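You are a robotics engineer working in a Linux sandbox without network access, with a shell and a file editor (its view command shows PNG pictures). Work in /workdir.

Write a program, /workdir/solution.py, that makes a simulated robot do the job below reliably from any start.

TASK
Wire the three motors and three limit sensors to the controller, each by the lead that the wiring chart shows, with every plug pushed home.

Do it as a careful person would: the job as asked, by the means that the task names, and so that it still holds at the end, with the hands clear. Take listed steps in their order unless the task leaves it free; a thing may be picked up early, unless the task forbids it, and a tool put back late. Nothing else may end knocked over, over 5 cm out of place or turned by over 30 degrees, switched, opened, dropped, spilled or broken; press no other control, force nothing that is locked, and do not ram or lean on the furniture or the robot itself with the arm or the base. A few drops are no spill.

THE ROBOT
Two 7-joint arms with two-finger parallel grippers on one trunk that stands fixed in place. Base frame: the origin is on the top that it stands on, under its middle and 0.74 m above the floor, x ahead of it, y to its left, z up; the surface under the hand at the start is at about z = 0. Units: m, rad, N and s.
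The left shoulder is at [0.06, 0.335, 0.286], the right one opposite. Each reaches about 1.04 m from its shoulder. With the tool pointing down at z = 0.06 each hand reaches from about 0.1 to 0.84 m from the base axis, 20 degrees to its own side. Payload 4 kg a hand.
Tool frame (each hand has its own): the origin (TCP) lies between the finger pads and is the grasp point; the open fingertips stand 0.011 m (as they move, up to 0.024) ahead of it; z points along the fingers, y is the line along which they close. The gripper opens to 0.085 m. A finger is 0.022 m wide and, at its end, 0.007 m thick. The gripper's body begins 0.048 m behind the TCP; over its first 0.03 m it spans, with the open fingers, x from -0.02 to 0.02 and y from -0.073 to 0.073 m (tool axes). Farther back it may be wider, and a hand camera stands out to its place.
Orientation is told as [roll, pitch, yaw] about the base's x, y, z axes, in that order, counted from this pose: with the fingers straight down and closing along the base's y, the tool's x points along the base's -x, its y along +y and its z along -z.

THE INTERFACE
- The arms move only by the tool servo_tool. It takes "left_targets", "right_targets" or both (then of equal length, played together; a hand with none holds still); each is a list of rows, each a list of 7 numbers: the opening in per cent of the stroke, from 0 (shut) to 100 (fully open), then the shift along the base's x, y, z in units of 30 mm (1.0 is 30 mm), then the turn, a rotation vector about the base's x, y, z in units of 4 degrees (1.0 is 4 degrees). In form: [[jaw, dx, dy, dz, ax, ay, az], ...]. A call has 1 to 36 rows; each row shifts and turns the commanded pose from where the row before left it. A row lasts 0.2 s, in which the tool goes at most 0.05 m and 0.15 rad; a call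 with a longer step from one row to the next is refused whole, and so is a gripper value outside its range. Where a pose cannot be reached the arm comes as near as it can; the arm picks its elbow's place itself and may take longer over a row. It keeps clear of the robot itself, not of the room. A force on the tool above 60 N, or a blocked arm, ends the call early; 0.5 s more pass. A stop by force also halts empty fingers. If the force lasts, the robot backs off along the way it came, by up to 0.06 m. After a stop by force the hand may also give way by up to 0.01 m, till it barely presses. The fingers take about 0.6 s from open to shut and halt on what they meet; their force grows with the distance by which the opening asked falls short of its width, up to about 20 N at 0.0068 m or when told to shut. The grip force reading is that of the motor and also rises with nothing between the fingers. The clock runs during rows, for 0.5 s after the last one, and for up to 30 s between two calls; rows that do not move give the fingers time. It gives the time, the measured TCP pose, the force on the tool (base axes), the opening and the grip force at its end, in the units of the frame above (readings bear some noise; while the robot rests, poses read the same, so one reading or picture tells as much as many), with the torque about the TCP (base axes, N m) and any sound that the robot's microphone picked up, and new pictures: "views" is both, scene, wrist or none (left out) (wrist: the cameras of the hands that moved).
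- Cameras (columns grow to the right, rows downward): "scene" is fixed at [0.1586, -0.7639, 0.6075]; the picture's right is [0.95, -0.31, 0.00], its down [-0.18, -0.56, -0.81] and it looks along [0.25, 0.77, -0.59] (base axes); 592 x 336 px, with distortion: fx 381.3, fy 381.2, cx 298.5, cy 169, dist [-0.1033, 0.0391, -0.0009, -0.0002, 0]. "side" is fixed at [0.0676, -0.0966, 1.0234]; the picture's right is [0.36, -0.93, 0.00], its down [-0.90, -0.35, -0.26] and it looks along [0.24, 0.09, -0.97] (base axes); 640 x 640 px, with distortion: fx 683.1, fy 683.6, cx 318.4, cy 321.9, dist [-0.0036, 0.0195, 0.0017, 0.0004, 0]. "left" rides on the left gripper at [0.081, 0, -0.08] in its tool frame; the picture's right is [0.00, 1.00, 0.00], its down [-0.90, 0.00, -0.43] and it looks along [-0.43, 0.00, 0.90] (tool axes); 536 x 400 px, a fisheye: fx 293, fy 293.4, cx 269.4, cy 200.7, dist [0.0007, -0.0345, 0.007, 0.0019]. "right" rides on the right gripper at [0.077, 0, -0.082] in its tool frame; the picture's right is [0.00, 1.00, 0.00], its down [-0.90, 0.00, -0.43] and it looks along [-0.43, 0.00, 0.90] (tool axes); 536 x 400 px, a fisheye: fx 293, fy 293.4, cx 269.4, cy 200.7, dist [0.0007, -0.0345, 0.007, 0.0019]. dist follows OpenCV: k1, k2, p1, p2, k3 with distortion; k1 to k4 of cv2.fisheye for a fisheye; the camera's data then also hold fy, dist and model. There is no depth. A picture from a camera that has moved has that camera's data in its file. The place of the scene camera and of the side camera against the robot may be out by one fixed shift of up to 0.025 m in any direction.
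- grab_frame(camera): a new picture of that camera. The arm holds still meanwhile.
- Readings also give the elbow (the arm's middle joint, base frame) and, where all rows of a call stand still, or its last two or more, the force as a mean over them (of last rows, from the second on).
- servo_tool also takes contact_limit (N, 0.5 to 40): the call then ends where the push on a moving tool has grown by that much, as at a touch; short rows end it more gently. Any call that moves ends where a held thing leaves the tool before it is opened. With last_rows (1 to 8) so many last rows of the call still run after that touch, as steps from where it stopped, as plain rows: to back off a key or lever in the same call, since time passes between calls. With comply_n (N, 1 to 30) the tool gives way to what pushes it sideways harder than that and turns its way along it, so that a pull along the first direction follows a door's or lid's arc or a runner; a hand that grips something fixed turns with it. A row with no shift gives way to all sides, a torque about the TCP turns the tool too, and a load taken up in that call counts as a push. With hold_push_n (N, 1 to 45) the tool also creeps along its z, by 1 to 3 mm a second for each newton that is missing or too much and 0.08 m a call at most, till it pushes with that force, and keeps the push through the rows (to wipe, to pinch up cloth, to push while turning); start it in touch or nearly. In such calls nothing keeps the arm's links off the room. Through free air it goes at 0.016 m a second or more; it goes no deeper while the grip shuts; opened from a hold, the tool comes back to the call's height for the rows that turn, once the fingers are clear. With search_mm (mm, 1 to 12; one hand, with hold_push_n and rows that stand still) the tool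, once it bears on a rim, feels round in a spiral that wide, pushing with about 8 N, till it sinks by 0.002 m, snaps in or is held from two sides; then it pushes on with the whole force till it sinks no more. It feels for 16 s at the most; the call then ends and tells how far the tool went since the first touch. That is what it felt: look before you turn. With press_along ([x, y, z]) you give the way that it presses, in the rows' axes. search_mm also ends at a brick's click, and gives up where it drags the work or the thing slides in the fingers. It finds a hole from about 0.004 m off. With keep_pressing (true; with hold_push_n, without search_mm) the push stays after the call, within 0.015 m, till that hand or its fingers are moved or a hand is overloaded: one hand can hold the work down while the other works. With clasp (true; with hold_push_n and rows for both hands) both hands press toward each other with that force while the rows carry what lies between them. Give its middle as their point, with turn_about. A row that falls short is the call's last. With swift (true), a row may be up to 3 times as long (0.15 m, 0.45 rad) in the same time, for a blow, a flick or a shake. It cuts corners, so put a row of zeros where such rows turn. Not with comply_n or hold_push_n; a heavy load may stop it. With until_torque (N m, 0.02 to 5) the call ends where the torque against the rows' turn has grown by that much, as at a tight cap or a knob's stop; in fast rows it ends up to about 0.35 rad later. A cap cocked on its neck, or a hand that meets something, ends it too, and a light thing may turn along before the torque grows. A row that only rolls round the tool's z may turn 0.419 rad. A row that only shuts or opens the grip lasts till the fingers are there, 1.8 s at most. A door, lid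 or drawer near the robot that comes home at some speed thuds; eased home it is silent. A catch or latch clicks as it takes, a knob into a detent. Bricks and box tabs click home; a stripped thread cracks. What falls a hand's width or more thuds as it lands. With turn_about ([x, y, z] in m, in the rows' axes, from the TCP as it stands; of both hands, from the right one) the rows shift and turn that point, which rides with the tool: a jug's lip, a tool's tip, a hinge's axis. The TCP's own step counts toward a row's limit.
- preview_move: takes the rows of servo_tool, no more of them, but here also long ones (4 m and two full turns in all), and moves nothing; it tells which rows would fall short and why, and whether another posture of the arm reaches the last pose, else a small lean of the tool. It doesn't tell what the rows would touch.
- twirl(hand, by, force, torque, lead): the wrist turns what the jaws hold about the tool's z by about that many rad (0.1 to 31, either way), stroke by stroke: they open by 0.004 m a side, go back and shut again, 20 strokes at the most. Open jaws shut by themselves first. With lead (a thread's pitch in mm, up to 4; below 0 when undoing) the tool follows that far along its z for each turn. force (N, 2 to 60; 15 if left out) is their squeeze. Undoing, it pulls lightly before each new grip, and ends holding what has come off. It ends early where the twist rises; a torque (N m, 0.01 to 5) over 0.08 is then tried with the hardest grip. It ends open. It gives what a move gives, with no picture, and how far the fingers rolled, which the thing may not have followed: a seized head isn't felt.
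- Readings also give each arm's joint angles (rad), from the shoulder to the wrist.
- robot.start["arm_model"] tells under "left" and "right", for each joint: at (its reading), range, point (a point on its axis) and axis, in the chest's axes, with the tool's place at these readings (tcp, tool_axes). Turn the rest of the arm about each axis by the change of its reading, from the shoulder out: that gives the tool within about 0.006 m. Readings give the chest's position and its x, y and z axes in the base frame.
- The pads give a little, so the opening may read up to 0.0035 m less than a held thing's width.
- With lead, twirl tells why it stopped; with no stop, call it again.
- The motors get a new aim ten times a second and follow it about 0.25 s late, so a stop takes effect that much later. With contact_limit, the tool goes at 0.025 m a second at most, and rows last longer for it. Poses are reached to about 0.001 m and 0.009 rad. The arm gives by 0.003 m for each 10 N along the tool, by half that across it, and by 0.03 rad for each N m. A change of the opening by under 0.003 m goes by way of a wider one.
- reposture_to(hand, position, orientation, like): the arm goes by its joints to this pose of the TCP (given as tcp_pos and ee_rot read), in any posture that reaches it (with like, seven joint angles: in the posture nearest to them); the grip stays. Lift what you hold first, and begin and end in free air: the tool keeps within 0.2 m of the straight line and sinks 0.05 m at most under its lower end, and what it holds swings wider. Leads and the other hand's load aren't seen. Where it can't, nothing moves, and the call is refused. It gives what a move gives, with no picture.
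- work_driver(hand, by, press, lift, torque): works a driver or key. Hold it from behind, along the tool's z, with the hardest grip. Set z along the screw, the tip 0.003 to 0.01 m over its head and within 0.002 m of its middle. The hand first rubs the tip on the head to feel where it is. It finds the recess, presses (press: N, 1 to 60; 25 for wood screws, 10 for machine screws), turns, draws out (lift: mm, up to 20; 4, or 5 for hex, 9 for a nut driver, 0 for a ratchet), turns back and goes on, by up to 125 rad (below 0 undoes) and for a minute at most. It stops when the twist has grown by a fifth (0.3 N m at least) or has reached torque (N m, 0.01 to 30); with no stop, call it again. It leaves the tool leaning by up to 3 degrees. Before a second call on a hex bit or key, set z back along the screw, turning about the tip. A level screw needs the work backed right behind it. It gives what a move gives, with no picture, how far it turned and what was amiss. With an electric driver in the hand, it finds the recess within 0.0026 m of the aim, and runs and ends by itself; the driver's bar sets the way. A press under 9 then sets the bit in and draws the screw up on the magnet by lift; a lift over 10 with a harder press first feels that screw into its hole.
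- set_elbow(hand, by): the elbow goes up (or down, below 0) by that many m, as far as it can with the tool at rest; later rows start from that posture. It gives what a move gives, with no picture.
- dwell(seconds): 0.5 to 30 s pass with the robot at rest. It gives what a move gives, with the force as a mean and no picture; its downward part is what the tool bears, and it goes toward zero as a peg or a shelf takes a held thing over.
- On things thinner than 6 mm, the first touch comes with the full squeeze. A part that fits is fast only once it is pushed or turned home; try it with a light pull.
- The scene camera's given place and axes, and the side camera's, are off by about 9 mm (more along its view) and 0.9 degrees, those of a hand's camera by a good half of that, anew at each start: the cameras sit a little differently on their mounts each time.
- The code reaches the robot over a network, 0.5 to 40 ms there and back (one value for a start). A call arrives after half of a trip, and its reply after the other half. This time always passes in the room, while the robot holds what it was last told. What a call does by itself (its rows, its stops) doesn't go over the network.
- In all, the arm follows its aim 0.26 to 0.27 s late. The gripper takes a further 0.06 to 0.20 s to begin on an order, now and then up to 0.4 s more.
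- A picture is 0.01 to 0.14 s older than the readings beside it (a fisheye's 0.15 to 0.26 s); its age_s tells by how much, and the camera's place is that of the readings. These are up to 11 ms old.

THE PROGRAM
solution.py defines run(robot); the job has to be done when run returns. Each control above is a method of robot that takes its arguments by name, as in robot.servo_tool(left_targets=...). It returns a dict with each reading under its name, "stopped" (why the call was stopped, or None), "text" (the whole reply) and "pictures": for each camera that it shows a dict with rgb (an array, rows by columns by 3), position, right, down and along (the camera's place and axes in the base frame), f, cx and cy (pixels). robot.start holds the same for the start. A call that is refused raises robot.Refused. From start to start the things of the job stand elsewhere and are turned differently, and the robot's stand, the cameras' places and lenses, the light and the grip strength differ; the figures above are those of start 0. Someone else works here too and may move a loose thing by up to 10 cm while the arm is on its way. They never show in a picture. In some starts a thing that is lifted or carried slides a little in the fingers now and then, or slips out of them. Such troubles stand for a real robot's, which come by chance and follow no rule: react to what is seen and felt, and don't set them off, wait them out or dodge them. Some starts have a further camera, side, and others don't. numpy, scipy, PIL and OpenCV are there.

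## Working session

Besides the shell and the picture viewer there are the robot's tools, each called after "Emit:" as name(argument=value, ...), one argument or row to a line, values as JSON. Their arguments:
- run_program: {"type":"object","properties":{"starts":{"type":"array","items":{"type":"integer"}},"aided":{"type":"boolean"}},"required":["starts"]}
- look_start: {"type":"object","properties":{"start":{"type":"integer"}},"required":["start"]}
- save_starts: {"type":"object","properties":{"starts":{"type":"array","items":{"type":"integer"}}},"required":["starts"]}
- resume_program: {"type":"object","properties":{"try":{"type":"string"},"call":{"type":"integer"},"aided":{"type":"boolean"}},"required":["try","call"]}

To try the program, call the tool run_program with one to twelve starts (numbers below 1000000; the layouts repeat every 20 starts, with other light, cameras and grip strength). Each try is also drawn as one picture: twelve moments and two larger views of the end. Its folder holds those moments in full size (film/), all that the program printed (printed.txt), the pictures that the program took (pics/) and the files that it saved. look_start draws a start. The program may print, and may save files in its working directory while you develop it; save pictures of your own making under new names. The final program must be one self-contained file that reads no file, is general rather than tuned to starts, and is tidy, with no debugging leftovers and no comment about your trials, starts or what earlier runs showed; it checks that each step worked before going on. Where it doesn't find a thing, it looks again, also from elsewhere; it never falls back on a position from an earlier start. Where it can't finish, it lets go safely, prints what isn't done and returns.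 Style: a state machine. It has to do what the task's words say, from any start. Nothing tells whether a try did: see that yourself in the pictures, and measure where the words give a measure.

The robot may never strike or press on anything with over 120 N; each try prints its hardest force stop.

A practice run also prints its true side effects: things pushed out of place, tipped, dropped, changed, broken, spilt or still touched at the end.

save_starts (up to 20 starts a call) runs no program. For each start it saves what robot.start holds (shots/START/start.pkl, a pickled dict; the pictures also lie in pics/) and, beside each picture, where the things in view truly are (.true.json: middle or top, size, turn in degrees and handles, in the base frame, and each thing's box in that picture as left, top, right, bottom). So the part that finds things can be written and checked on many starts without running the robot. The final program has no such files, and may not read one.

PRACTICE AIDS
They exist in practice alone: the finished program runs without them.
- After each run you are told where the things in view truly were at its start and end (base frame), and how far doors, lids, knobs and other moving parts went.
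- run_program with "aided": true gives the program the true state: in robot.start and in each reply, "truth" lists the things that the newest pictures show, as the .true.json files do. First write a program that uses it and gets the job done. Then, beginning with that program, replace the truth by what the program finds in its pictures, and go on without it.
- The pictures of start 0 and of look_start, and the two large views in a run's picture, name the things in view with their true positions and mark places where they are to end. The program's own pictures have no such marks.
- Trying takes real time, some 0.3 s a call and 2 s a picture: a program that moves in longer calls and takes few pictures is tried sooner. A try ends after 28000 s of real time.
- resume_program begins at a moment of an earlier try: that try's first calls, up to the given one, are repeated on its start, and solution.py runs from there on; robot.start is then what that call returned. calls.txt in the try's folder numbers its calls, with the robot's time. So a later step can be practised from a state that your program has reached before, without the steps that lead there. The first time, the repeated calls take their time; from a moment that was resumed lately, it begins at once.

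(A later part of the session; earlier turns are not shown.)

```bash
cd /workdir && ls -la src dev && wc -l src/*.py && cat src/10_head.py && cat src/80_job.py
```

```text
dev:
total 27872
drwxr-xr-x  2 agent agent     4096 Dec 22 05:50 .
drwxr-xr-x 10 agent agent     4096 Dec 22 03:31 ..
-rw-r--r--  1 agent agent     2725 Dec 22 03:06 ba0.py
-rw-r--r--  1 agent agent     3198 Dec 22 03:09 base.py
-rwxr-xr-x  1 agent agent      498 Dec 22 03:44 build.sh
-rw-r--r--  1 agent agent     1860 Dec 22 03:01 cam.py
-rw-r--r--  1 agent agent  7727234 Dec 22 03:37 chart.pkl
-rw-r--r--  1 agent agent      887 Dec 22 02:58 e1.py
-rw-r--r--  1 agent agent     1297 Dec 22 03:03 e2.py
-rw-r--r--  1 agent agent     2667 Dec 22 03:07 e3.py
-rw-r--r--  1 agent agent     1364 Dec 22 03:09 e4.py
-rw-r--r--  1 agent agent     3192 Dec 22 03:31 e5.py
-rw-r--r--  1 agent agent      452 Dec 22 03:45 ed.py
-rw-r--r--  1 agent agent      664 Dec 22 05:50 ins.py
-rw-r--r--  1 agent agent     1771 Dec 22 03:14 kin0.py
-rw-r--r--  1 agent agent     5007 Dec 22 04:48 lib.py
-rw-r--r--  1 agent agent      705 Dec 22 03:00 mont.py
-rw-r--r--  1 agent agent    19322 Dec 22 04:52 old_80_job.py
-rw-r--r--  1 agent agent 20608496 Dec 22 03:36 pairs.pkl
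-rw-r--r--  1 agent agent     4262 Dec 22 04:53 rec.py
-rw-r--r--  1 agent agent      811 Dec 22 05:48 sv.py
-rw-r--r--  1 agent agent      421 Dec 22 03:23 t1.py
-rw-r--r--  1 agent agent      547 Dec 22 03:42 t10.py
-rw-r--r--  1 agent agent      933 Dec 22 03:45 t11.py
-rw-r--r--  1 agent agent      595 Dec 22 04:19 t12.py
-rw-r--r--  1 agent agent      680 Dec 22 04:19 t13.py
-rw-r--r--  1 agent agent      182 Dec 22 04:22 t14.py
-rw-r--r--  1 agent agent      615 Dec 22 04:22 t15.py
-rw-r--r--  1 agent agent      879 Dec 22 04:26 t16.py
-rw-r--r--  1 agent agent      777 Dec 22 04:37 t17.py
-rw-r--r--  1 agent agent      459 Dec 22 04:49 t18.py
-rw-r--r--  1 agent agent     1033 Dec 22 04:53 t19.py
-rw-r--r--  1 agent agent     1139 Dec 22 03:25 t2.py
-rw-r--r--  1 agent agent     5299 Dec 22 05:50 t20.py
-rw-r--r--  1 agent agent     1333 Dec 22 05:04 t21.py
-rw-r--r--  1 agent agent      933 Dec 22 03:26 t3.py
-rw-r--r--  1 agent agent      402 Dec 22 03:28 t4.py
-rw-r--r--  1 agent agent     1231 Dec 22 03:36 t5.py
-rw-r--r--  1 agent agent     1060 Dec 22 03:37 t6.py
-rw-r--r--  1 agent agent      485 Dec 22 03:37 t7.py
-rw-r--r--  1 agent agent      998 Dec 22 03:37 t8.py
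-rw-r--r--  1 agent agent      605 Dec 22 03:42 t9.py
-rw-r--r--  1 agent agent      154 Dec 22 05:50 toy.sh
-rw-r--r--  1 agent agent     1267 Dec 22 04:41 x_survey.py

src:
total 112
drwxr-xr-x  2 agent agent  4096 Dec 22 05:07 .
drwxr-xr-x 10 agent agent  4096 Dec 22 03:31 ..
-rw-r--r--  1 agent agent  7595 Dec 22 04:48 10_head.py
-rw-r--r--  1 agent agent  4600 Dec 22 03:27 20_row.py
-rw-r--r--  1 agent agent  8876 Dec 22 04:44 30_plugs.py
-rw-r--r--  1 agent agent  6339 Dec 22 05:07 40_leads.py
-rw-r--r--  1 agent agent  8033 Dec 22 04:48 50_arm.py
-rw-r--r--  1 agent agent  9422 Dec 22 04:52 60_hand.py
-rw-r--r--  1 agent agent  4932 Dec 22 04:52 70_plan.py
-rw-r--r--  1 agent agent 16902 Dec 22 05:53 75_bench.py
-rw-r--r--  1 agent agent 19430 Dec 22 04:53 80_job.py
  190 src/10_head.py
   89 src/20_row.py
  153 src/30_plugs.py
  114 src/40_leads.py
  141 src/50_arm.py
  184 src/60_hand.py
   84 src/70_plan.py
  284 src/75_bench.py
  370 src/80_job.py
 1609 total
"""Wires three motors and three limit sensors to the controller, as the wiring chart shows.

The hand cameras are calibrated on the sockets and the chart is read. Then one plug after the
other is found, picked up, measured in the fingers, pushed home and checked. A plug that cannot
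be taken where it lies is first moved to a better place. Lengths are in m, angles in rad.
"""
from collections import Counter, namedtuple
from enum import Enum
from itertools import permutations, product

import cv2
import numpy as np
from scipy.ndimage import maximum_filter1d
from scipy.optimize import least_squares
from scipy.sparse import csr_matrix
from scipy.sparse.csgraph import dijkstra
from scipy.spatial import cKDTree
from scipy.spatial.transform import Rotation

DEG = np.pi / 180
EX, EY, EZ = np.eye(3)
HANDS = ("left", "right")

# The two kinds of plug: a coloured body with a metal tip in front and a black boot behind.
PlugKind = namedtuple("PlugKind", "width height tip_length cable")
BLADE = PlugKind(width=0.018, height=0.016, tip_length=0.013, cable=0.006)
PIN = PlugKind(width=0.014, height=0.014, tip_length=0.010, cable=0.0045)
BODY_LENGTH, BOOT_LENGTH, CABLE_LENGTH = 0.032, 0.010, 0.35
BOOT_WIDTHS = (0.0098, 0.0066)
TINTS = {"red": (2, 0.62), "yellow": (46, 0.75), "green": (131, 0.54), "blue": (222, 0.62), "purple": (279, 0.45)}
COLOURS = (*TINTS, "white")     # a tint is a hue in degrees and a saturation

# The sockets lie in one upright plane that faces the robot. Offsets run along y from the
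# controller's middle; greys are those of the face, the rim and the opening; line is the chart's.
Socket = namedtuple("Socket", "name offset kind greys line on_controller")
MOTOR_GREYS, CONTROLLER_GREYS, SENSOR_GREYS = (40, 110, 27), (68, 135, 32), (140, 140, 45)
SOCKETS = (
    [Socket(f"{a} MOTOR", 0.297 - 0.066 * i, BLADE, MOTOR_GREYS, i, False) for i, a in enumerate("XYZ")]
    + [Socket(f"MOTORS {a}", 0.1 - 0.04 * i, BLADE, CONTROLLER_GREYS, i, True) for i, a in enumerate("XYZ")]
    + [Socket(f"LIMITS {a}", -0.02 - 0.04 * i, PIN, CONTROLLER_GREYS, 3 + i, True) for i, a in enumerate("XYZ")]
    + [Socket(f"{a} LIMIT", -0.167 - 0.06 * i, PIN, SENSOR_GREYS, 3 + i, False) for i, a in enumerate("XYZ")]
)
SOCKET_HEIGHT, DEVICE_HEIGHT, DEVICE_DEPTH = 0.033, 0.078, 0.06
ROW_SPAN = (-0.312, 0.327)
CHART_FOOT, CHART_LEAN = 0.083, 30 * DEG        # the chart's board stands behind the devices
CHART_TOP_LINE, CHART_PITCH = 0.253, 0.0315     # measured up along the board

STROKE = 0.085
FINGER_THICKNESS, FINGER_WIDTH = 0.007, 0.022
FINGERTIP = 0.0238          # ahead of the TCP, at the openings that the plugs need
TOOL_DOWN = np.diag([-1.0, 1.0, -1.0])
JOINT_SPEED = 0.35          # rad/s, when the arm goes by its joints


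# ---------------------------------------------------------------- geometry

def turn(axis, angle):
    """Rotation matrices about a base axis (0, 1 or 2), for one angle or an array of them."""
    c, s = np.cos(angle), np.sin(angle)
    i, j = (axis + 1) % 3, (axis + 2) % 3
    m = np.zeros(np.shape(angle) + (3, 3))
    m[..., axis, axis], m[..., i, i], m[..., j, j], m[..., j, i], m[..., i, j] = 1, c, c, s, -s
    return m


def attitude(yaw=0.0, pitch=0.0, roll=0.0):
    return turn(2, yaw) @ turn(1, pitch) @ turn(0, roll)


def rotvec(matrix):
    return Rotation.from_matrix(matrix).as_rotvec()


def from_rotvec(vector):
    return Rotation.from_rotvec(vector).as_matrix()


def wrap(angle):
    return (angle + np.pi) % (2 * np.pi) - np.pi


def norm(v):
    return np.linalg.norm(v, axis=-1)


def ramp(value, start, end):
    """0 up to the start, 1 from the end on."""
    return np.clip((value - start) / (end - start), 0, 1)


def unit(v):
    return v / np.maximum(norm(v), 1e-12)[..., None]


class Pose:
    """A place p and axes R (columns)."""

    def __init__(self, p, R):
        self.p, self.R = np.array(p, float), np.array(R, float)

    def __matmul__(self, other):
        return Pose(self.p + self.R @ other.p, self.R @ other.R)

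    def inverse(self):
        return Pose(-self.R.T @ self.p, self.R.T)

    def shifted(self, shift):
        return Pose(self.p + shift, self.R)

    def apply(self, points):
        return np.asarray(points) @ self.R.T + self.p

    @property
    def yaw(self):
        return np.arctan2(self.R[1, 0], self.R[0, 0])


def hand_pose(p, yaw=0.0, tilt=0.0, roll=0.0):
    """The fingers point down, and by tilt ahead; the camera trails behind."""
    return Pose(p, attitude(yaw, -tilt, roll) @ TOOL_DOWN)


def seat(row, socket):
    """The pose of a plug that is home in a socket."""
    return row @ Pose([-BODY_LENGTH / 2, socket.offset, 0], np.eye(3))


class View:
    """One picture of a hand camera (a fisheye) with the pose it was taken from."""

    def __init__(self, picture, pose=None):
        self.picture, self.rgb = picture, np.ascontiguousarray(picture["rgb"][..., :3])
        self.pose = pose or self.stated_pose(picture)
        self.focal = np.array([picture["f"], picture.get("fy", picture["f"])])
        self.centre = np.array([picture["cx"], picture["cy"]])
        self.lens = np.r_[np.asarray(picture["dist"], float)[3::-1], 1.0]

    @staticmethod
    def stated_pose(picture):
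        u, _, v = np.linalg.svd(np.array([picture["right"], picture["down"], picture["along"]]).T)
        return Pose(picture["position"], u @ v)

    def project(self, points):
        q = (np.asarray(points) - self.pose.p) @ self.pose.R
        r = np.hypot(q[..., 0], q[..., 1]) + 1e-12
        angle = np.minimum(np.arctan2(r, q[..., 2]), 1.6)
        return q[..., :2] * (angle * np.polyval(self.lens, angle ** 2) / r)[..., None] * self.focal + self.centre

    def rays(self, pixels):
        m = (np.asarray(pixels, float) - self.centre) / self.focal
        angle = d = norm(m) + 1e-12
        for _ in range(6):
            angle = d / np.polyval(self.lens, angle ** 2)
        return np.concatenate([m * (np.sin(angle) / d)[..., None], np.cos(angle)[..., None]], -1) @ self.pose.R.T

    def on_level(self, pixels, z):
        rays = self.rays(pixels)
        return self.pose.p + rays * ((z - self.pose.p[2]) / np.minimum(rays[..., 2], -1e-3))[..., None]

    def inside(self, pixels, border=4):
        height, width = self.rgb.shape[:2]
        u, v = pixels[..., 0], pixels[..., 1]
        return ((u > border) & (u < width - border) & (v > border) & (v < height - border)
                & (norm((pixels - self.centre) / self.focal) < 1.01))

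    def sample(self, points, image=None):
        """The image's values where a 2-D array of points is seen."""
        pixels = self.project(points).astype(np.float32)
        return cv2.remap(self.rgb if image is None else image, pixels[..., 0], pixels[..., 1], cv2.INTER_LINEAR)


def grid(origin, across, down, columns, rows):
    return (np.asarray(origin, float) + np.arange(columns)[None, :, None] * across
            + np.arange(rows)[:, None, None] * down)


def best_match(scores):
    """Column and row (with fractions) and height of the highest score; None at the border."""
    row, column = np.unravel_index(scores.argmax(), scores.shape)
    if not (0 < row < scores.shape[0] - 1 and 0 < column < scores.shape[1] - 1):
        return None

    def vertex(a, b, c):
        return (a - c) / (2 * (a - 2 * b + c) - 1e-9)
    return (column + vertex(*scores[row, column - 1:column + 2]),
            row + vertex(*scores[row - 1:row + 2, column]), scores[row, column])


def correlate(image, template):
    return cv2.matchTemplate(image.astype(np.float32), template.astype(np.float32), cv2.TM_CCOEFF_NORMED)
# ---------------------------------------------------------------- the state machine

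class State(Enum):
    (FIND_DEVICES, CALIBRATE, READ_CHART, SURVEY, CHOOSE, RAKE, APPROACH, GRASP, PUT_DOWN, CARRY, INSERT,
     PUSH_HOME, RELEASE, VERIFY, RECOVER, PARK, DONE) = range(17)


class Wiring:
    """Each state is a method of the same name, which returns the next state or raises a Hitch."""
    MOST_HITCHES, MOST_PUSHES = 60, 2
    SHORT = 0.0008          # a plug that is seen to stand out farther is not home

    def __init__(self, robot):
        self.readings = dict(robot.start)
        self.left, self.right = (Hand(robot, name, self.readings) for name in HANDS)
        self.left.other, self.right.other = self.right, self.left
        self.hand = self.right                  # the one at work; the other one is parked
        self.room = self.bench = self.plan = None
        self.grip = None                        # the held plug's pose in the tool frame
        self.gaps, self.doubts = {}, []         # by socket, as seen since something was last moved; sockets to look at
        self.hitches, self.pushes = Counter(), Counter()

    def run(self):
        state = State.FIND_DEVICES
        while state is not State.DONE:
            try:
                dbg("STATE", state.name)  #DEV
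                state = getattr(self, state.name.lower())()
            except Hitch as hitch:
                print(f"{state.name}: {hitch}")
                state = self.after_hitch(state)
        missing = [socket.name for socket in SOCKETS if not self.is_home(socket)]
        print(f"Not done: no plug is known to be home in {', '.join(missing)}." if missing else "All twelve plugs are home.")

    def after_hitch(self, state):
        self.hitches[state] += 1
        if state is State.PARK:
            return State.DONE
        if self.bench is None:
            return state if self.hitches[state] < 3 else State.PARK
        if sum(self.hitches.values()) > self.MOST_HITCHES:
            return State.PARK
        if state is State.PUT_DOWN and self.plan.move.cost == np.inf:
            self.grip = None
        return State.SURVEY if state is State.RECOVER else State.RECOVER

    # ---- what the states share

    @property
    def plug(self):
        return self.plan.move.plug

    def is_home(self, socket):
        return self.gaps.get(socket) is not None and self.gaps[socket] < self.SHORT

    def set_room(self, room):
        self.room = self.left.room = self.right.room = room

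    def use(self, hand):
        if hand is not self.hand:
            self.hand.park()
            self.hand = hand
        return hand

    def look_from(self, *poses, opening=STROKE / 3):
        """A view from the first of these poses that a hand can reach, or None."""
        for hand, pose in product((self.hand, self.hand.other), poses):
            if hand.ways([pose], opening) and self.use(hand).go_to([pose], opening):
                return hand.look()
        return None

    def fail(self, reason, times=1):
        """Notes where the plug in work gave trouble, and ends the step."""
        self.bench.note_trouble(self.plug, times)
        raise Hitch(f"{self.plug.colour} plug: {reason}")

    def hover(self, distance):
        grasp = self.plan.grasp
        if not self.use(self.plan.hand).go_to([backed(grasp.pose, distance)] + self.plan.poses[1:], grasp.opening):
            self.fail("the arm finds no way to it")

    def measure_grip(self, spread, doubt):
        """Finds the plug between the fingers. Tells whether it is still there."""
        sight, kind = Sight(self.hand.look(), self.room), self.plug.kind
        if self.hand.width < 0.008:
            return False
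        pose, score = fit_plug([sight], self.plug.colour, kind, self.hand.pose @ self.grip,
                               [spread, 0.0006, spread, 0, 30 * spread, 0.01], [doubt, 0.001, doubt, 1, 50 * doubt, 0.02])
        grip = self.hand.pose.inverse() @ pose
        dbg("grip", round(score, 2), self.hand.width, "change", six(self.grip.inverse() @ grip), "is", six(Pose(-FINGERTIP * EZ, TOOL_DOWN).inverse() @ grip), sights=[sight], plug=self.plug._replace(pose=pose))  #DEV
< truncated lines 352-359 >
...self.grip.inverse() for pose in path]

    def haul(self, poses):
        """Carries the plug; slowly, and stopping at a pull, where its lead may be caught."""
        guard = {"contact_limit": 4} if self.bench.may_snag(self.plug.colour) else {}
        try:
            self.hand.move(*poses, step=0.025, **guard)
        except Hitch as hitch:
            self.fail(hitch)
        dbg("hauled", guard, self.hand.width, self.readings[self.hand.name + "_wrist_force"])  #DEV

    def before_socket(self, distance):
        """The hand's pose with the plug's tip so far from the socket."""
        front = Pose(-(self.plug.kind.tip_length + distance) * EX, np.eye(3))
        return seat(self.hand.row, self.plan.move.socket) @ front @ self.grip.inverse()

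    def let_go(self):
        """Opens the fingers a little and backs away."""
        self.hand.glide(opening=min(self.hand.width + 0.011, STROKE), rest=4)
        self.grip = None
        self.hand.move(backed(self.hand.pose, 0.035))

    def seat_gap(self, sight, socket):
        """How far the socket's plug stands out from home; None where it is not seen there."""
        home, colour = seat(self.hand.row, socket), self.bench.chart[socket.line]
        pose, score = fit_plug([sight], colour, socket.kind, home, [0.003, 0.0006, 0, 0, 0, 0.01], [0.02, 0.001, 1, 1, 1, 0.02])
        dbg("seat", socket.name, round(score, 2), six(home.inverse() @ pose), sights=[sight], plug=Plug(colour, socket.kind, pose))  #DEV
        return home.p[0] - pose.p[0] if score > 0.4 else None

    # ---- the states that get ready

    def find_devices(self):
        lift = 0.04 * self.hitches[State.FIND_DEVICES]
        views = [hand.look(hand.pose.shifted(lift * EZ)) if lift else hand.view() for hand in (self.left, self.right)]
        score, face, middle = max(find_row(view) for view in views)
        if score < 0.6:
            raise Hitch("the controller is not to be seen")
        edge = find_table_edge(views[0], (face, middle)) or middle + ROW_SPAN[1] + 0.1
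        dbg("row", score, face, middle, edge)  #DEV
        self.set_room(Room(face, middle, edge, [hand.arm.shoulder[:2] for hand in (self.left, self.right)]))
        self.left.parked, self.right.parked = self.left.q, self.right.q
        self.hand = self.left if middle > 0.1 else self.right
        return State.CALIBRATE

    def calibrate(self):
        """Each hand looks at the sockets from three sides."""
        room = self.room
        for hand in [hand for hand in (self.hand.other, self.hand) if hand.row is None]:
            y, pictures = np.clip(0.3 * hand.arm.shoulder[1], room.middle - 0.22, room.middle + 0.2), []
            for back, turned in ((0.06, 35), (0.08, 22), (0.05, 15)):
                poses = [hand_pose([room.face - back, y - 0.04 * side, 0.08 + 0.02 * abs(side)], side * turned * DEG, 12 * DEG)
                         for side in (-1, 0, 1)]
                if hand.row is None and self.use(hand).go_to(poses, STROKE):
                    pictures += [hand.look(pose).picture for pose in poses]
                    hand.row, hand.mount = calibrate(pictures, room) or (None, hand.mount)
            if hand.row is None:
                raise Hitch(f"the {hand.name} camera does not make out the sockets")
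            dbg("calibrated", hand.name, six(hand.row), six(hand.mount))  #DEV
        self.set_room(Room(*self.hand.row.p[:2], room.edge, room.columns))
        return State.READ_CHART

    def read_chart(self):
        for back, aside, height, tilt in ((0.02, 0, 0.2, 30), (0, 0.02, 0.33, 10), (0.03, 0.02, 0.25, 35)):
            pose = hand_pose([self.room.face - back, self.room.middle + aside, height], 0, tilt * DEG)
            view = self.look_from(pose, opening=STROKE)
            chart = view and read_chart(view, self.room)
            if chart:
                print("The chart shows:", ", ".join(f"{s.name} {chart[s.line]}" for s in SOCKETS if not s.on_controller))
                self.bench = Bench(self.room, chart)
                return State.SURVEY
        raise Hitch("the chart cannot be read")

    # ---- the states that decide

    def survey(self):
        """Looks at the leads from above, and from elsewhere while some are missing."""
        room, bench, table = self.room, self.bench, None
        if not bench.wanted():
            self.doubts = [socket for socket in SOCKETS if socket not in self.gaps]
            return State.VERIFY if self.doubts else State.PARK
        sought = bench.wanted()
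        for back, aside, height in ((0.17, 0, 0.35), (0.12, 0.17, 0.22), (0.12, -0.17, 0.22), (0.24, 0.15, 0.3), (0.24, -0.15, 0.3)):
            place = [room.face - back, room.middle + aside, height]
            view = sought and self.look_from(*[hand_pose(place, yaw * DEG) for yaw in (0, 15, -15)])
            if view:
                sight = Sight(view, room)
                table = table or Table(sight)
                table.add(sight, {colour: bench.kinds[colour] for colour in sought})
                bench.update(table)
                dbg("survey", [(c[0], round(arc_lengths(l.line)[-1], 2), sum(p is not None for p in l.plugs), "".join(o[0] for o in l.covers)) for c, l in bench.leads.items()], survey=sight, leads=bench.leads.values())  #DEV
                self.doubts = [socket for socket in SOCKETS if socket not in self.gaps
                               and table.shows_plug(bench.chart[socket.line], seat(room.row, socket)) != (socket in room.filled)]
                if self.doubts:
                    return State.VERIFY
                sought = bench.missing()
        if table is None:
            raise Hitch("neither hand gets a view of the table")
        return State.CHOOSE

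    def choose(self):
        self.plan = self.bench.next_plan((self.hand, self.hand.other))
        if self.plan is None:
            self.bench.note_impasse()
            self.gaps, self.doubts = {}, SOCKETS
            return State.VERIFY
        dbg("plan", self.plan.hand.name, round(self.plan.cost, 1), plan=self.plan)  #DEV
        return State.RAKE if isinstance(self.plan.move, Stroke) else State.APPROACH

    def verify(self):
        """Looks at the sockets in doubt from near by, and takes up a plug that is not quite home."""
        room, bench = self.room, self.bench
        for socket, yaw in product(self.doubts, (0, 25, -25)):
            if self.is_home(socket) or (yaw and socket not in room.filled and self.gaps.get(socket) is None):
                continue
            group = SOCKETS[SOCKETS.index(socket) // 3 * 3:][:3]
            place = seat(room.row, socket if yaw else group[1]).p + [-0.02, 0, 0.1]
            view = self.look_from(hand_pose(place, yaw * DEG, 10 * DEG), opening=STROKE)
            for other in [other for other in group if view and not self.is_home(other)]:
                gap = self.seat_gap(Sight(view, room), other)
                if gap is not None or other is socket:
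                    self.gaps[other] = self.gaps.get(other) if gap is None else gap
        for socket in self.doubts:
            if self.gaps.setdefault(socket, None) is None and socket in room.filled:
                print(f"{socket.name}: its plug has come out")
                room.filled.remove(socket)
        room.filled |= {socket for socket, gap in self.gaps.items() if gap is not None}
        for socket, gap in self.gaps.items():
            if gap is not None and gap >= self.SHORT and self.pushes[socket] < self.MOST_PUSHES:
                self.pushes[socket] += 1
                room.filled.remove(socket)
                self.plan = bench.plan_push(socket, gap, (self.hand, self.hand.other))
                if self.plan:
                    self.gaps = {}
                    return State.APPROACH
                room.filled.add(socket)
        return State.SURVEY

    # ---- the states that handle a lead

    def rake(self):
        """Sets the shut fingers down behind a cable and draws it aside."""
        hand, (above, down, end, _) = self.use(self.plan.hand), self.plan.poses
        self.bench.shifts[self.plan.move.colour] += 1
        self.gaps = {}
        if not hand.go_to(self.plan.poses, 0):
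            raise Hitch("the arm finds no way to the cable")
        hand.move(backed(down, 0.02), rest=2)
        hand.settle(backed(down, 0.02), 0.001)
        touched = hand.glide(down.shifted(-0.002 * EZ), step=0.0025, contact_limit=2.5)
        dbg("rake down", touched, six(down.inverse() @ hand.pose), lowest_point(hand.pose, 0), self.readings[hand.name + "_wrist_force"])  #DEV
        hand.glide(hand.pose.shifted(end.p - down.p), step=0.012, hold_push_n=2, press_along=[0, 0, -1])
        dbg("raked", six(end.inverse() @ hand.pose), self.readings[hand.name + "_wrist_force"])  #DEV
        hand.move(hand.pose.shifted(0.05 * EZ))
        return State.SURVEY

    def approach(self):
        """Looks at the plug from two heights, and fits the grasp to what is seen."""
        sights = []
        for distance, spread in ((FAR_HOVER, [0.004, 0.004, 0, 0, 0, 0.1]), (NEAR_HOVER, [0.003, 0.003, 0.002, 0.05, 0.06, 0.08])):
            self.hover(distance)
            sights.append(Sight(self.hand.look(), self.room))
            pose, score = fit_plug(sights, self.plug.colour, self.plug.kind, self.plug.pose, spread)
            dbg("close", round(score, 2), six(self.plug.pose.inverse() @ pose), six(pose), sights=sights, plug=self.plug._replace(pose=pose))  #DEV
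            if score < 0.42:
                self.fail("it is not where it was seen")
            move = self.plan.move._replace(plug=self.plug._replace(pose=pose))
            plan = self.bench.plan_move(move, grasps(move.plug, sights[0], self.room), [self.hand])
            if plan is None:
                self.fail("there is no way to take it as it lies", 2)
            self.plan = plan
        return State.GRASP

    def grasp(self):
        hand, grasp, kind, pose = self.hand, self.plan.grasp, self.plug.kind, laid(self.plug)
        self.gaps = {}
        self.hover(NEAR_HOVER)
        hand.settle(backed(grasp.pose, NEAR_HOVER), 0.0008)
        touched = hand.glide(grasp.pose, step=0.0028, rest=1, contact_limit=4)
        dbg("down", round(grasp.cost, 1), grasp.opening, six(pose.inverse() @ grasp.pose @ Pose(FINGERTIP * EZ, TOOL_DOWN)), "err", six(grasp.pose.inverse() @ hand.pose), "low", lowest_point(hand.pose, hand.width), bool(touched))  #DEV
        if touched and hand.pose.apply(FINGERTIP * EZ)[2] > pose.p[2] + kind.height / 2 - 0.002:
            self.fail("something is in the fingers' way")
        hand.glide(opening=0, rest=3)
        local = hand.pose.inverse() @ pose
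        self.grip = Pose(local.p * [1, 0, 1], turn(1, np.arctan2(-local.R[2, 0], local.R[0, 0])))
        dbg("shut", hand.width, self.readings[hand.name + "_wrist_force"], self.readings[hand.name + "_gripper_force"])  #DEV
        if not kind.width - 0.0035 < hand.width < kind.width + 0.0022 or not self.measure_grip(0.0015, 0.001):
            self.let_go()
            self.fail("the fingers did not take it squarely")
        if self.plan.move.socket is None:
            return State.PUT_DOWN
        return State.PUSH_HOME if is_seated(self.plan.move) else State.CARRY

    def put_down(self):
        hand, goal = self.hand, self.plan.move.goal
        self.bench.shifts[self.plug.colour] += 1
        down = goal.shifted(0.002 * EZ) @ self.grip.inverse()
        down = down.shifted(max(0.003 - lowest_point(down, self.plug.kind.width), 0) * EZ)
        self.haul(self.path_to(goal) + [down.shifted(0.015 * EZ)])
        hand.glide(down, step=0.003, contact_limit=3)
        self.let_go()
        return State.SURVEY

    def carry(self):
        self.haul(self.path_to(self.before_socket(0.007) @ self.grip))
        if not self.measure_grip(0.003, 0.002):
            self.fail("it has left the fingers")
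        return State.INSERT

    def insert(self):
        """Presses the plug in, feeling for the opening, till it clicks or is in."""
        hand, kind = self.hand, self.plug.kind
        for search in (4, 6, 8):
            home = self.before_socket(-kind.tip_length)
            if self.room.hand_gap(home.p, home.R, kind.width) < 0.001:
                break
            hand.move(self.before_socket(0.005))
            hand.settle(self.before_socket(0.004), 0.0007)
            aim = hand.pose  #DEV
            hand.glide(rest=5, hold_push_n=15, press_along=hand.row.R[:, 0].tolist(), search_mm=search)
            clicked, short = "snap" in self.readings["text"], home.p[0] - hand.pose.p[0]
            dbg("pressed", clicked, "short", round(short * 1000, 1), "moved", six(Pose(hand.pose.p - aim.p, hand.pose.R @ aim.R.T)), self.readings[hand.name + "_wrist_force"], self.readings["stopped"])  #DEV
            if clicked or short < 0.003:
                return State.RELEASE if clicked else State.PUSH_HOME
            hand.move(hand.pose.shifted((self.before_socket(0.008).p[0] - hand.pose.p[0]) * EX))
            if not self.measure_grip(0.003, 0.003):
                break
        self.fail("it does not go in")

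    def push_home(self):
        for force, rows in ((20, 8), (1, 4)):
            self.hand.glide(rest=rows, hold_push_n=force, press_along=self.hand.row.R[:, 0].tolist())
            dbg("pushed", force, six(self.hand.pose), self.readings[self.hand.name + "_wrist_force"])  #DEV
        return State.RELEASE

    def release(self):
        socket = self.plan.move.socket
        self.let_go()
        self.room.filled.add(socket)
        gap = self.seat_gap(Sight(self.hand.look(), self.room), socket)
        if gap is None or gap >= self.SHORT:
            self.bench.failures[self.plug.colour] += 1
            self.doubts = [socket]
            return State.VERIFY
        print(f"{socket.name}: {self.plug.colour} plug in")
        return State.SURVEY

    # ---- the states that wind up

    def recover(self):
        """Gets the hand empty and up. A plug that is still held is laid down near by."""
        hand = self.hand
        if self.grip is not None and hand.width > 0.008:
            hand.glide(hand.pose.shifted(min(self.room.face - 0.035 - (hand.pose @ self.grip).p[0], 0) * EX))
            for goal in self.bench.refuges(self.plan.move, hand.pose @ self.grip):
                poses = [hand.pose, *self.path_to(goal), goal @ self.grip.inverse()]
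                if np.isfinite(hand.strain(hand.q[None], poses, hand.width)[0]):
                    self.plan = self.plan._replace(move=self.plan.move._replace(cost=np.inf, goal=goal, socket=None))
                    return State.PUT_DOWN
        if hand.opening == 0:
            self.let_go()
        hand.glide(backed(hand.pose, max(0.1 - hand.pose.p[2], 0)))
        return State.SURVEY

    def park(self):
        if self.hand.opening == 0:
            self.let_go()
        if self.room:
            self.hand.park()
        return State.DONE


def run(robot):
    Wiring(robot).run()
```

```bash
cd /workdir && cat src/30_plugs.py src/50_arm.py
```

```text
# ---------------------------------------------------------------- seeing plugs

def tint_strength(rgb, colour):
    """About 1 where white-balanced values have this colour, else 0."""
    hue, saturation = TINTS[colour]
    phases = (hue - np.array([0, 120, 240])) * DEG
    tint = rgb @ np.cos(phases) - 1.5 * abs(rgb @ np.sin(phases))
    return (tint / (0.7 * saturation * (rgb.max(-1) + 0.1))).clip(0, 1.2).astype(np.float32)


def read_chart(view, room):
    """The colours of the chart's six lines from the top down; None where they are not clear."""
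    rows, up = 30, np.array([np.sin(CHART_LEAN), 0, np.cos(CHART_LEAN)])
    corner = np.array([room.face + CHART_FOOT, room.middle + 0.2, 0]) + (CHART_TOP_LINE + CHART_PITCH / 2) * up
    rgb = cv2.blur(view.sample(grid(corner, -0.002 * EY, -CHART_PITCH / rows * up, 200, 6 * rows)).astype(np.float32), (25, 1))
    hue, saturation, _ = cv2.split(cv2.cvtColor(rgb / (np.percentile(rgb, 85, axis=0) + 1).astype(np.float32), cv2.COLOR_RGB2HSV))
    tints = np.array([saturation * (1 - (wrap((hue - tint) * DEG) / (40 * DEG)) ** 2).clip(0) for tint, _ in TINTS.values()])
    tints = maximum_filter1d(tints, 7, axis=1).reshape(len(TINTS), 6, -1)
    scores = np.concatenate([tints, [0.24 - tints.max(0)]])         # colour, line, place of reading
    orders = scores.argmax(0)
    complete = (np.sort(orders, axis=0) == np.arange(6)[:, None]).all(0)
    readings = Counter(map(tuple, orders[:, complete].T)).most_common(1)
    if not readings or readings[0][1] < max(40, 0.8 * complete.sum()):
        return None
    return [COLOURS[i] for i in readings[0][0]]


class Sight:
    """A view with its colours measured against the table's grey."""

    def __init__(self, view, room):
        self.view, self.room = view, room
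        points = view.on_level(grid([20, 10], np.array([8, 0]), np.array([0, 8]), 62, 28), 0.0)
        on_table = (points[..., 0] < room.face - 0.01) & (points[..., 1] < room.edge)
        samples = view.rgb[10:234:8, 20:516:8][on_table if on_table.sum() > 100 else ...].reshape(-1, 3)
        self.rgb = (cv2.GaussianBlur(view.rgb.astype(np.float32), (0, 0), 0.6) / np.median(samples, axis=0)).astype(np.float32)
        self.maps = {"black": -np.log(self.rgb.max(-1) + 0.1) / 0.6, "white": np.log(self.rgb.min(-1) + 0.1) / 0.45}
        self.saturation = np.ptp(self.rgb, axis=-1) / (self.rgb.max(-1) + 0.1)

    def strength(self, colour):
        """A map that rises by about 1 from the surroundings to a thing of this colour."""
        if colour not in self.maps:
            self.maps[colour] = tint_strength(self.rgb, colour)
        return self.maps[colour]

    def level(self, colour, points):
        """The colour's strength over a level grid of 2 mm, with the table at zero."""
        values = self.view.sample(points, self.strength(colour))
        if colour not in TINTS:
            bare = np.where(self.view.sample(points, self.saturation) < 0.12, values, np.median(values))
            values -= (cv2.medianBlur((bare * 40 + 128).clip(0, 255).astype(np.uint8), 41) - 128.0) / 40
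            values *= 1.5
        return values * self.view.inside(self.view.project(points))

    def clutter(self, points, colours=COLOURS):
        """1 where leads lie on a level grid of 2 mm, else 0."""
        levels = np.max([self.level(colour, points) for colour in colours], axis=0)
        return ((levels > 0.45) & (points[..., 0] < self.room.face - 0.005)).astype(np.float32)

    def contrast(self, colour, outline, places, axes, reach):
        """How well the outline of a plug fits at each of many poses, from about 0 to 1."""
        points, normals, weights, on_boot = outline
        reach = max(reach, 1.1 * norm(places[0] - self.view.pose.p) / self.view.focal[0])
        sides = np.vstack([points - reach * normals, points + reach * normals])
        world = places[:, None] + sides @ axes.swapaxes(1, 2)
        values = np.where(np.r_[on_boot, on_boot], self.view.sample(world, self.strength("black")),
                          self.view.sample(world, self.strength(colour)))
        return np.tanh(1.2 * (values[:, :len(points)] - values[:, len(points):])).clip(-0.3) @ weights


def plug_outline(kind, eye):
    """Points, outward normals, weights and boot marks on a plug's outline, seen from a place in its frame."""
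    bevel = 0.001
    half = np.array([BODY_LENGTH, kind.width, kind.height]) / 2 - bevel
    found = []
    for along, shares in ((0, (-0.8, -0.4, 0, 0.4, 0.8)), (1, (-0.85, 0.85)), (2, (-0.5, 0.5))):
        i, j = (along + 1) % 3, (along + 2) % 3
        for a, b, share in product((-1, 1), (-1, 1), shares):
            point = np.zeros(3)
            point[[along, i, j]] = half[[along, i, j]] * [share, a, b]
            ray = unit(eye - point)
            if (a * ray[i] > 0) != (b * ray[j] > 0):
                normal = np.cross(np.eye(3)[along], ray)
                length = norm(normal) * 2 * half[along] / len(shares)
                normal = unit(normal) * np.sign(a * normal[i] + b * normal[j])
                found.append((point + bevel * normal, normal, length, False))
    rear = -BODY_LENGTH / 2
    ray = unit(eye - rear * EX)
    side = unit(np.cross(EX, ray))
    facing, forward = np.cross(side, EX), np.cross(ray, side)
    hidden = max(ray[0] / max(ray @ facing, 0.1), 0) * kind.height / 2
    for share, sign in product((0.2, 0.5, 0.8), (-1, 1)):
        if share * BOOT_LENGTH > hidden:
            radius = np.interp(share, [0, 1], BOOT_WIDTHS) / 2
            found.append(((rear - share * BOOT_LENGTH) * EX + sign * radius * side, sign * side, 0.004, True))
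    found.append(((rear - BOOT_LENGTH) * EX + kind.cable / 2 * facing, -forward, 0.01, True))
    found.append((rear * EX + (kind.height / 2 if hidden else BOOT_WIDTHS[0] / 2) * facing, forward, 0.012, True))
    points, normals, weights, on_boot = map(np.array, zip(*found))
    return points, normals, weights / weights.sum(), on_boot


def fit_plug(sights, colour, kind, guess, spread, doubt=None, rounds=9):
    """The pose near a guess at which a plug fits the sights best, and how well it does.

    Spread gives the range of the search in the plug's x, y, z, roll, pitch and yaw; doubt, how far
    each may well be from the guess.
    """
    random, spread = np.random.default_rng(0), np.array(spread, float)
    doubt = np.maximum(10 * spread if doubt is None else doubt, 1e-6)

    def poses(offsets):
        return guess.p + offsets[:, :3] @ guess.R.T, guess.R @ from_rotvec(offsets[:, 3:])

    def scores(offsets, reach):
        places, axes = poses(offsets)
        return np.mean([sight.contrast(colour, plug_outline(kind, (sight.view.pose.p - places[0]) @ axes[0]),
                                       places, axes, reach) for sight in sights], axis=0)
    mean, scatter = np.zeros(6), np.diag(spread)
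    for reach in np.geomspace(0.0025, 0.0005, rounds):
        offsets = mean + random.normal(size=(400, len(scatter))) @ scatter
        offsets[0] = mean
        best = offsets[np.argsort(0.01 * np.sum((offsets / doubt) ** 2, -1) - scores(offsets, reach))[:30]]
        scatter = np.linalg.qr(best - (mean + best.mean(0)) / 2, mode="r") * 1.15 / np.sqrt(len(best))
        mean = best.mean(0)
    places, axes = poses(mean[None])
    return Pose(places[0], axes[0]), scores(mean[None], 0.0012)[0]


def find_plugs(sight, colour, kind, low, high):
    """Plugs of one colour that lie between two corners on the table: (score, pose), best first."""
    step, z = 0.002, kind.height / 2
    columns, rows = ((np.array(high) - low) / step + 1).astype(int)
    points = grid([*low, z], step * EX, step * EY, columns, rows)
    solid = cv2.erode(sight.level(colour, points), cv2.getStructuringElement(cv2.MORPH_ELLIPSE, (5, 5)))
    solid = cv2.GaussianBlur(solid.clip(0), (0, 0), 2)
    peaks = np.argwhere((solid == cv2.dilate(solid, np.ones((13, 13)))) & (solid > 0.1))
    shifts = grid([-0.009, -0.009, 0], 0.003 * EX, 0.003 * EY, 7, 7).reshape(-1, 3)
    found = []
    for row, column in sorted(peaks, key=lambda peak: -solid[tuple(peak)])[:7]:
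        trials = []
        for axes in turn(2, np.arange(0, 360, 15) * DEG):
            places = points[row, column] + shifts
            outline = plug_outline(kind, (sight.view.pose.p - points[row, column]) @ axes)
            scores = sight.contrast(colour, outline, places, np.tile(axes, (len(places), 1, 1)), 0.0025)
            trials.append((scores.max(), Pose(places[scores.argmax()], axes)))
        guess = max(trials, key=lambda trial: trial[0])[1]
        pose, score = fit_plug([sight], colour, kind, guess, [0.002, 0.002, 0, 0, 0, 0.1], rounds=5)
        found.append((score, pose))
    found.sort(key=lambda plug: -plug[0])
    return [(score, pose) for i, (score, pose) in enumerate(found)
            if all(norm(pose.p - other.p) > 0.013 for _, other in found[:i])]


# ---------------------------------------------------------------- the arms and the room

def hand_outline(opening):
    """Points on the fingers and their links, in the tool frame."""
    heights, known = [0.0, 0.016, 0.032, 0.039, 0.046, 0.054, 0.062, 0.072, 0.083, 0.094], [0, 0.032, 0.046, 0.072, 0.094]
    half_x = np.interp(heights, [0.03, 0.05, 0.07], [FINGER_WIDTH / 2, 0.014, 0.02])
    half_y = np.interp(heights, known, np.array([FINGER_THICKNESS, 0.015, 0.032, 0.057, 0.064])
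                       + np.array([1, 1, 1, 0.15, 0.15]) * opening / 2)
    return np.array([[i * x, j * y, FINGERTIP - h] for x, y, h in zip(half_x, half_y, heights)
                     for i in (-1, 0, 1) for j in (-1, 0, 1)])


def zyz_angles(R):
    """Both sets of z-y-z angles of rotation matrices: (2, n, 3)."""
    first = np.stack([np.arctan2(R[:, 1, 2], R[:, 0, 2]), np.arccos(np.clip(R[:, 2, 2], -1, 1)),
                      np.arctan2(R[:, 2, 1], -R[:, 2, 0])], -1)
    return np.array([first, first * [1, -1, 1] + [np.pi, 0, np.pi]])


def steps(start, goals, shift=0.04, angle=0.13):
    """Poses at short steps along straight lines through the goals."""
    poses = []
    for goal in goals:
        d, w = goal.p - start.p, rotvec(goal.R @ start.R.T)
        count = int(max(norm(d) / shift, norm(w) / angle)) + 1
        poses += [Pose(start.p + d * k / count, from_rotvec(w * k / count) @ start.R) for k in range(1, count + 1)]
        start = goal
    return poses


class Arm:
    """The kinematics of one arm, for many postures at once."""
    # Balls (x, y, z, radius in the tool frame) round the gripper's body, the wrist and the cameras.
    HAND_BALLS = np.array([[0, 0, -0.1, 0.045], [0, 0, -0.16, 0.052], [0, 0, -0.23, 0.06],
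                           [0.08, 0, -0.09, 0.028], [0.055, 0, -0.16, 0.048]])
    UPPER_ARM, FOREARM = ((0.35, 0.05), (0.7, 0.058), (1.0, 0.072)), ((0.35, 0.055), (0.7, 0.055), (1.0, 0.065))

    def __init__(self, model, chest):
        self.at, self.limits = np.array(model["at"]), np.array(model["range"]).T
        self.points, self.axes = chest.apply(model["point"]), unit(np.array(model["axis"]) @ chest.R.T)
        self.crosses = np.array([np.cross(np.eye(3), axis) for axis in self.axes])
        self.tool = chest @ Pose(model["tcp"], np.array(model["tool_axes"]).T)
        points, axes, tcp, self.upright_tool = self.chain(np.zeros(7))
        self.signs = np.sign(axes[np.arange(7), [2, 1] * 3 + [2]])
        self.shoulder = points[1]
        self.lengths = np.diff([points[1, 2], points[3, 2], points[5, 2], tcp[2]])

    def chain(self, q):
        """The joints' points and axes and the tool's place and axes."""
        R, shift, points, axes = np.broadcast_to(np.eye(3), q.shape[:-1] + (3, 3)), 0.0, [], []
        for i, cross in enumerate(self.crosses):
            points.append(R @ self.points[i] + shift)
            axes.append(R @ self.axes[i])
            angle = (q[..., i] - self.at[i])[..., None, None]
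            R = R @ (np.eye(3) + np.sin(angle) * cross + (1 - np.cos(angle)) * (cross @ cross))
            shift = points[-1] - R @ self.points[i]
        return np.stack(points, -2), np.stack(axes, -2), R @ self.tool.p + shift, R @ self.tool.R

    def follow(self, q, poses):
        """The postures that the servo's least joint motion leads to: (poses, n, 7)."""
        track = []
        for pose in poses:
            points, axes, tcp, R = self.chain(q)
            jacobian = np.concatenate([np.cross(axes, tcp[:, None] - points), axes], -1)
            error = np.concatenate([pose.p - tcp, rotvec(pose.R @ R.swapaxes(1, 2))], -1)[..., None]
            q = q + (jacobian @ np.linalg.solve(jacobian.swapaxes(1, 2) @ jacobian + 1e-5 * np.eye(6), error))[..., 0]
            track.append(q)
        return np.array(track)

    def reaches(self, pose):
        """Whether the wrist is neither too near to the shoulder nor too far from it."""
        upper, fore, hand = self.lengths
        span = norm(pose.p - hand * pose.R[:, 2] - self.shoulder)
        return np.sqrt(upper ** 2 + fore ** 2 + 2 * upper * fore * np.cos(self.limits[1, 3] - 0.06)) < span < upper + fore - 0.02

    def postures(self, pose):
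        """Postures that reach a pose, with the elbow at many places above the arm."""
        if not self.reaches(pose):
            return np.zeros((0, 7))
        upper, fore, hand = self.lengths
        span = pose.p - hand * pose.R[:, 2] - self.shoulder
        along = (upper ** 2 - fore ** 2 + span @ span) / (2 * norm(span))
        side = unit(np.cross(span, EZ))
        swivel = np.arange(-85, 90, 10)[:, None] * DEG
        elbow = along * unit(span) + np.sqrt(upper ** 2 - along ** 2) * (
            np.cos(swivel) * np.cross(side, unit(span)) + np.sin(swivel) * side)
        a, b = unit(elbow), unit(span - elbow)
        hinge = unit(np.cross(a, b))
        shoulders = zyz_angles(np.stack([np.cross(hinge, a), hinge, a], -1))
        wrists = zyz_angles(np.stack([np.cross(hinge, b), hinge, b], 1) @ pose.R @ self.upright_tool.T)
        bend = np.arccos(np.sum(a * b, -1))[:, None]
        q = np.concatenate([np.hstack([s, bend, w]) for s in shoulders for w in wrists]) * self.signs
        q = wrap(self.follow(wrap(q), [pose] * 3)[-1])
        return q[self.slack(q) > 0]

    def slack(self, q):
        """How far the joints are from their ends, less a margin."""
        return (np.minimum(q - self.limits[0], self.limits[1] - q) * [1, 1, 1, 3, 1, 1, 1]).min(-1) - 0.1

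    def balls(self, q):
        """Centres and radii of balls round the arm, and the tool's place and axes."""
        points, _, tcp, R = self.chain(q)
        shoulder, elbow, wrist = (points[..., i, :] for i in (1, 3, 5))
        centres = ([shoulder + f * (elbow - shoulder) for f, _ in self.UPPER_ARM]
                   + [elbow + f * (wrist - elbow) for f, _ in self.FOREARM]
                   + [tcp + R @ ball[:3] for ball in self.HAND_BALLS])
        radii = [r for _, r in self.UPPER_ARM + self.FOREARM] + list(self.HAND_BALLS[:, 3])
        return np.stack(centres, -2), np.array(radii), tcp, R


class Room:
    """The things that the hands and arms keep clear of, as boxes."""

    def __init__(self, face, middle, edge, columns):
        self.face, self.middle, self.edge, self.columns = face, middle, edge, columns       # the arms stand on these
        self.row = Pose([face, middle, SOCKET_HEIGHT], np.eye(3))
        right, left = middle + np.array(ROW_SPAN)
        far = 9.0
        self.boxes = np.array([
            [[face, right, -far], [face + DEVICE_DEPTH, left, DEVICE_HEIGHT]],
            [[face + 0.016, right, -far], [face + DEVICE_DEPTH, left, 0.105]],     # shafts and plungers
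            [[face + 0.075, -far, -far], [far, left, 0.1]],                        # the chart's foot
            [[face + 0.12, -far, -far], [far, left, 0.3]],
            [[face + 0.25, -far, -far], [far, far, far]],                          # the walls
            [[-far, edge, -far], [far, far, far]],
            [[0.08, -far, -far], [far, right - 0.09, 0.04]],                       # other work on the table
            [[face + 0.03, -far, -far], [far, right - 0.07, 0.3]],
            [[-0.06, -0.04, -far], [0.06, 0.04, 1.1]],                             # the robot's mast
        ])
        self.filled = set()     # the sockets with a plug in them

    def distance(self, points):
        plugs = [[[self.face - 0.045, self.middle + s.offset - 0.009, -1], [self.face, self.middle + s.offset + 0.009, 0.041]]
                 for s in self.filled]
        boxes = np.concatenate([self.boxes, np.reshape(plugs, (-1, 2, 3))])
        beyond = np.maximum(boxes[:, 0] - points[..., None, :], points[..., None, :] - boxes[:, 1])
        return (norm(np.maximum(beyond, 0)) + np.minimum(beyond.max(-1), 0)).min(-1)

    def hand_gap(self, tcp, R, opening):
        """The room left round the fingers and their links."""
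        return self.distance(tcp[..., None, :] + hand_outline(opening) @ R.swapaxes(-1, -2)).min(-1)
```

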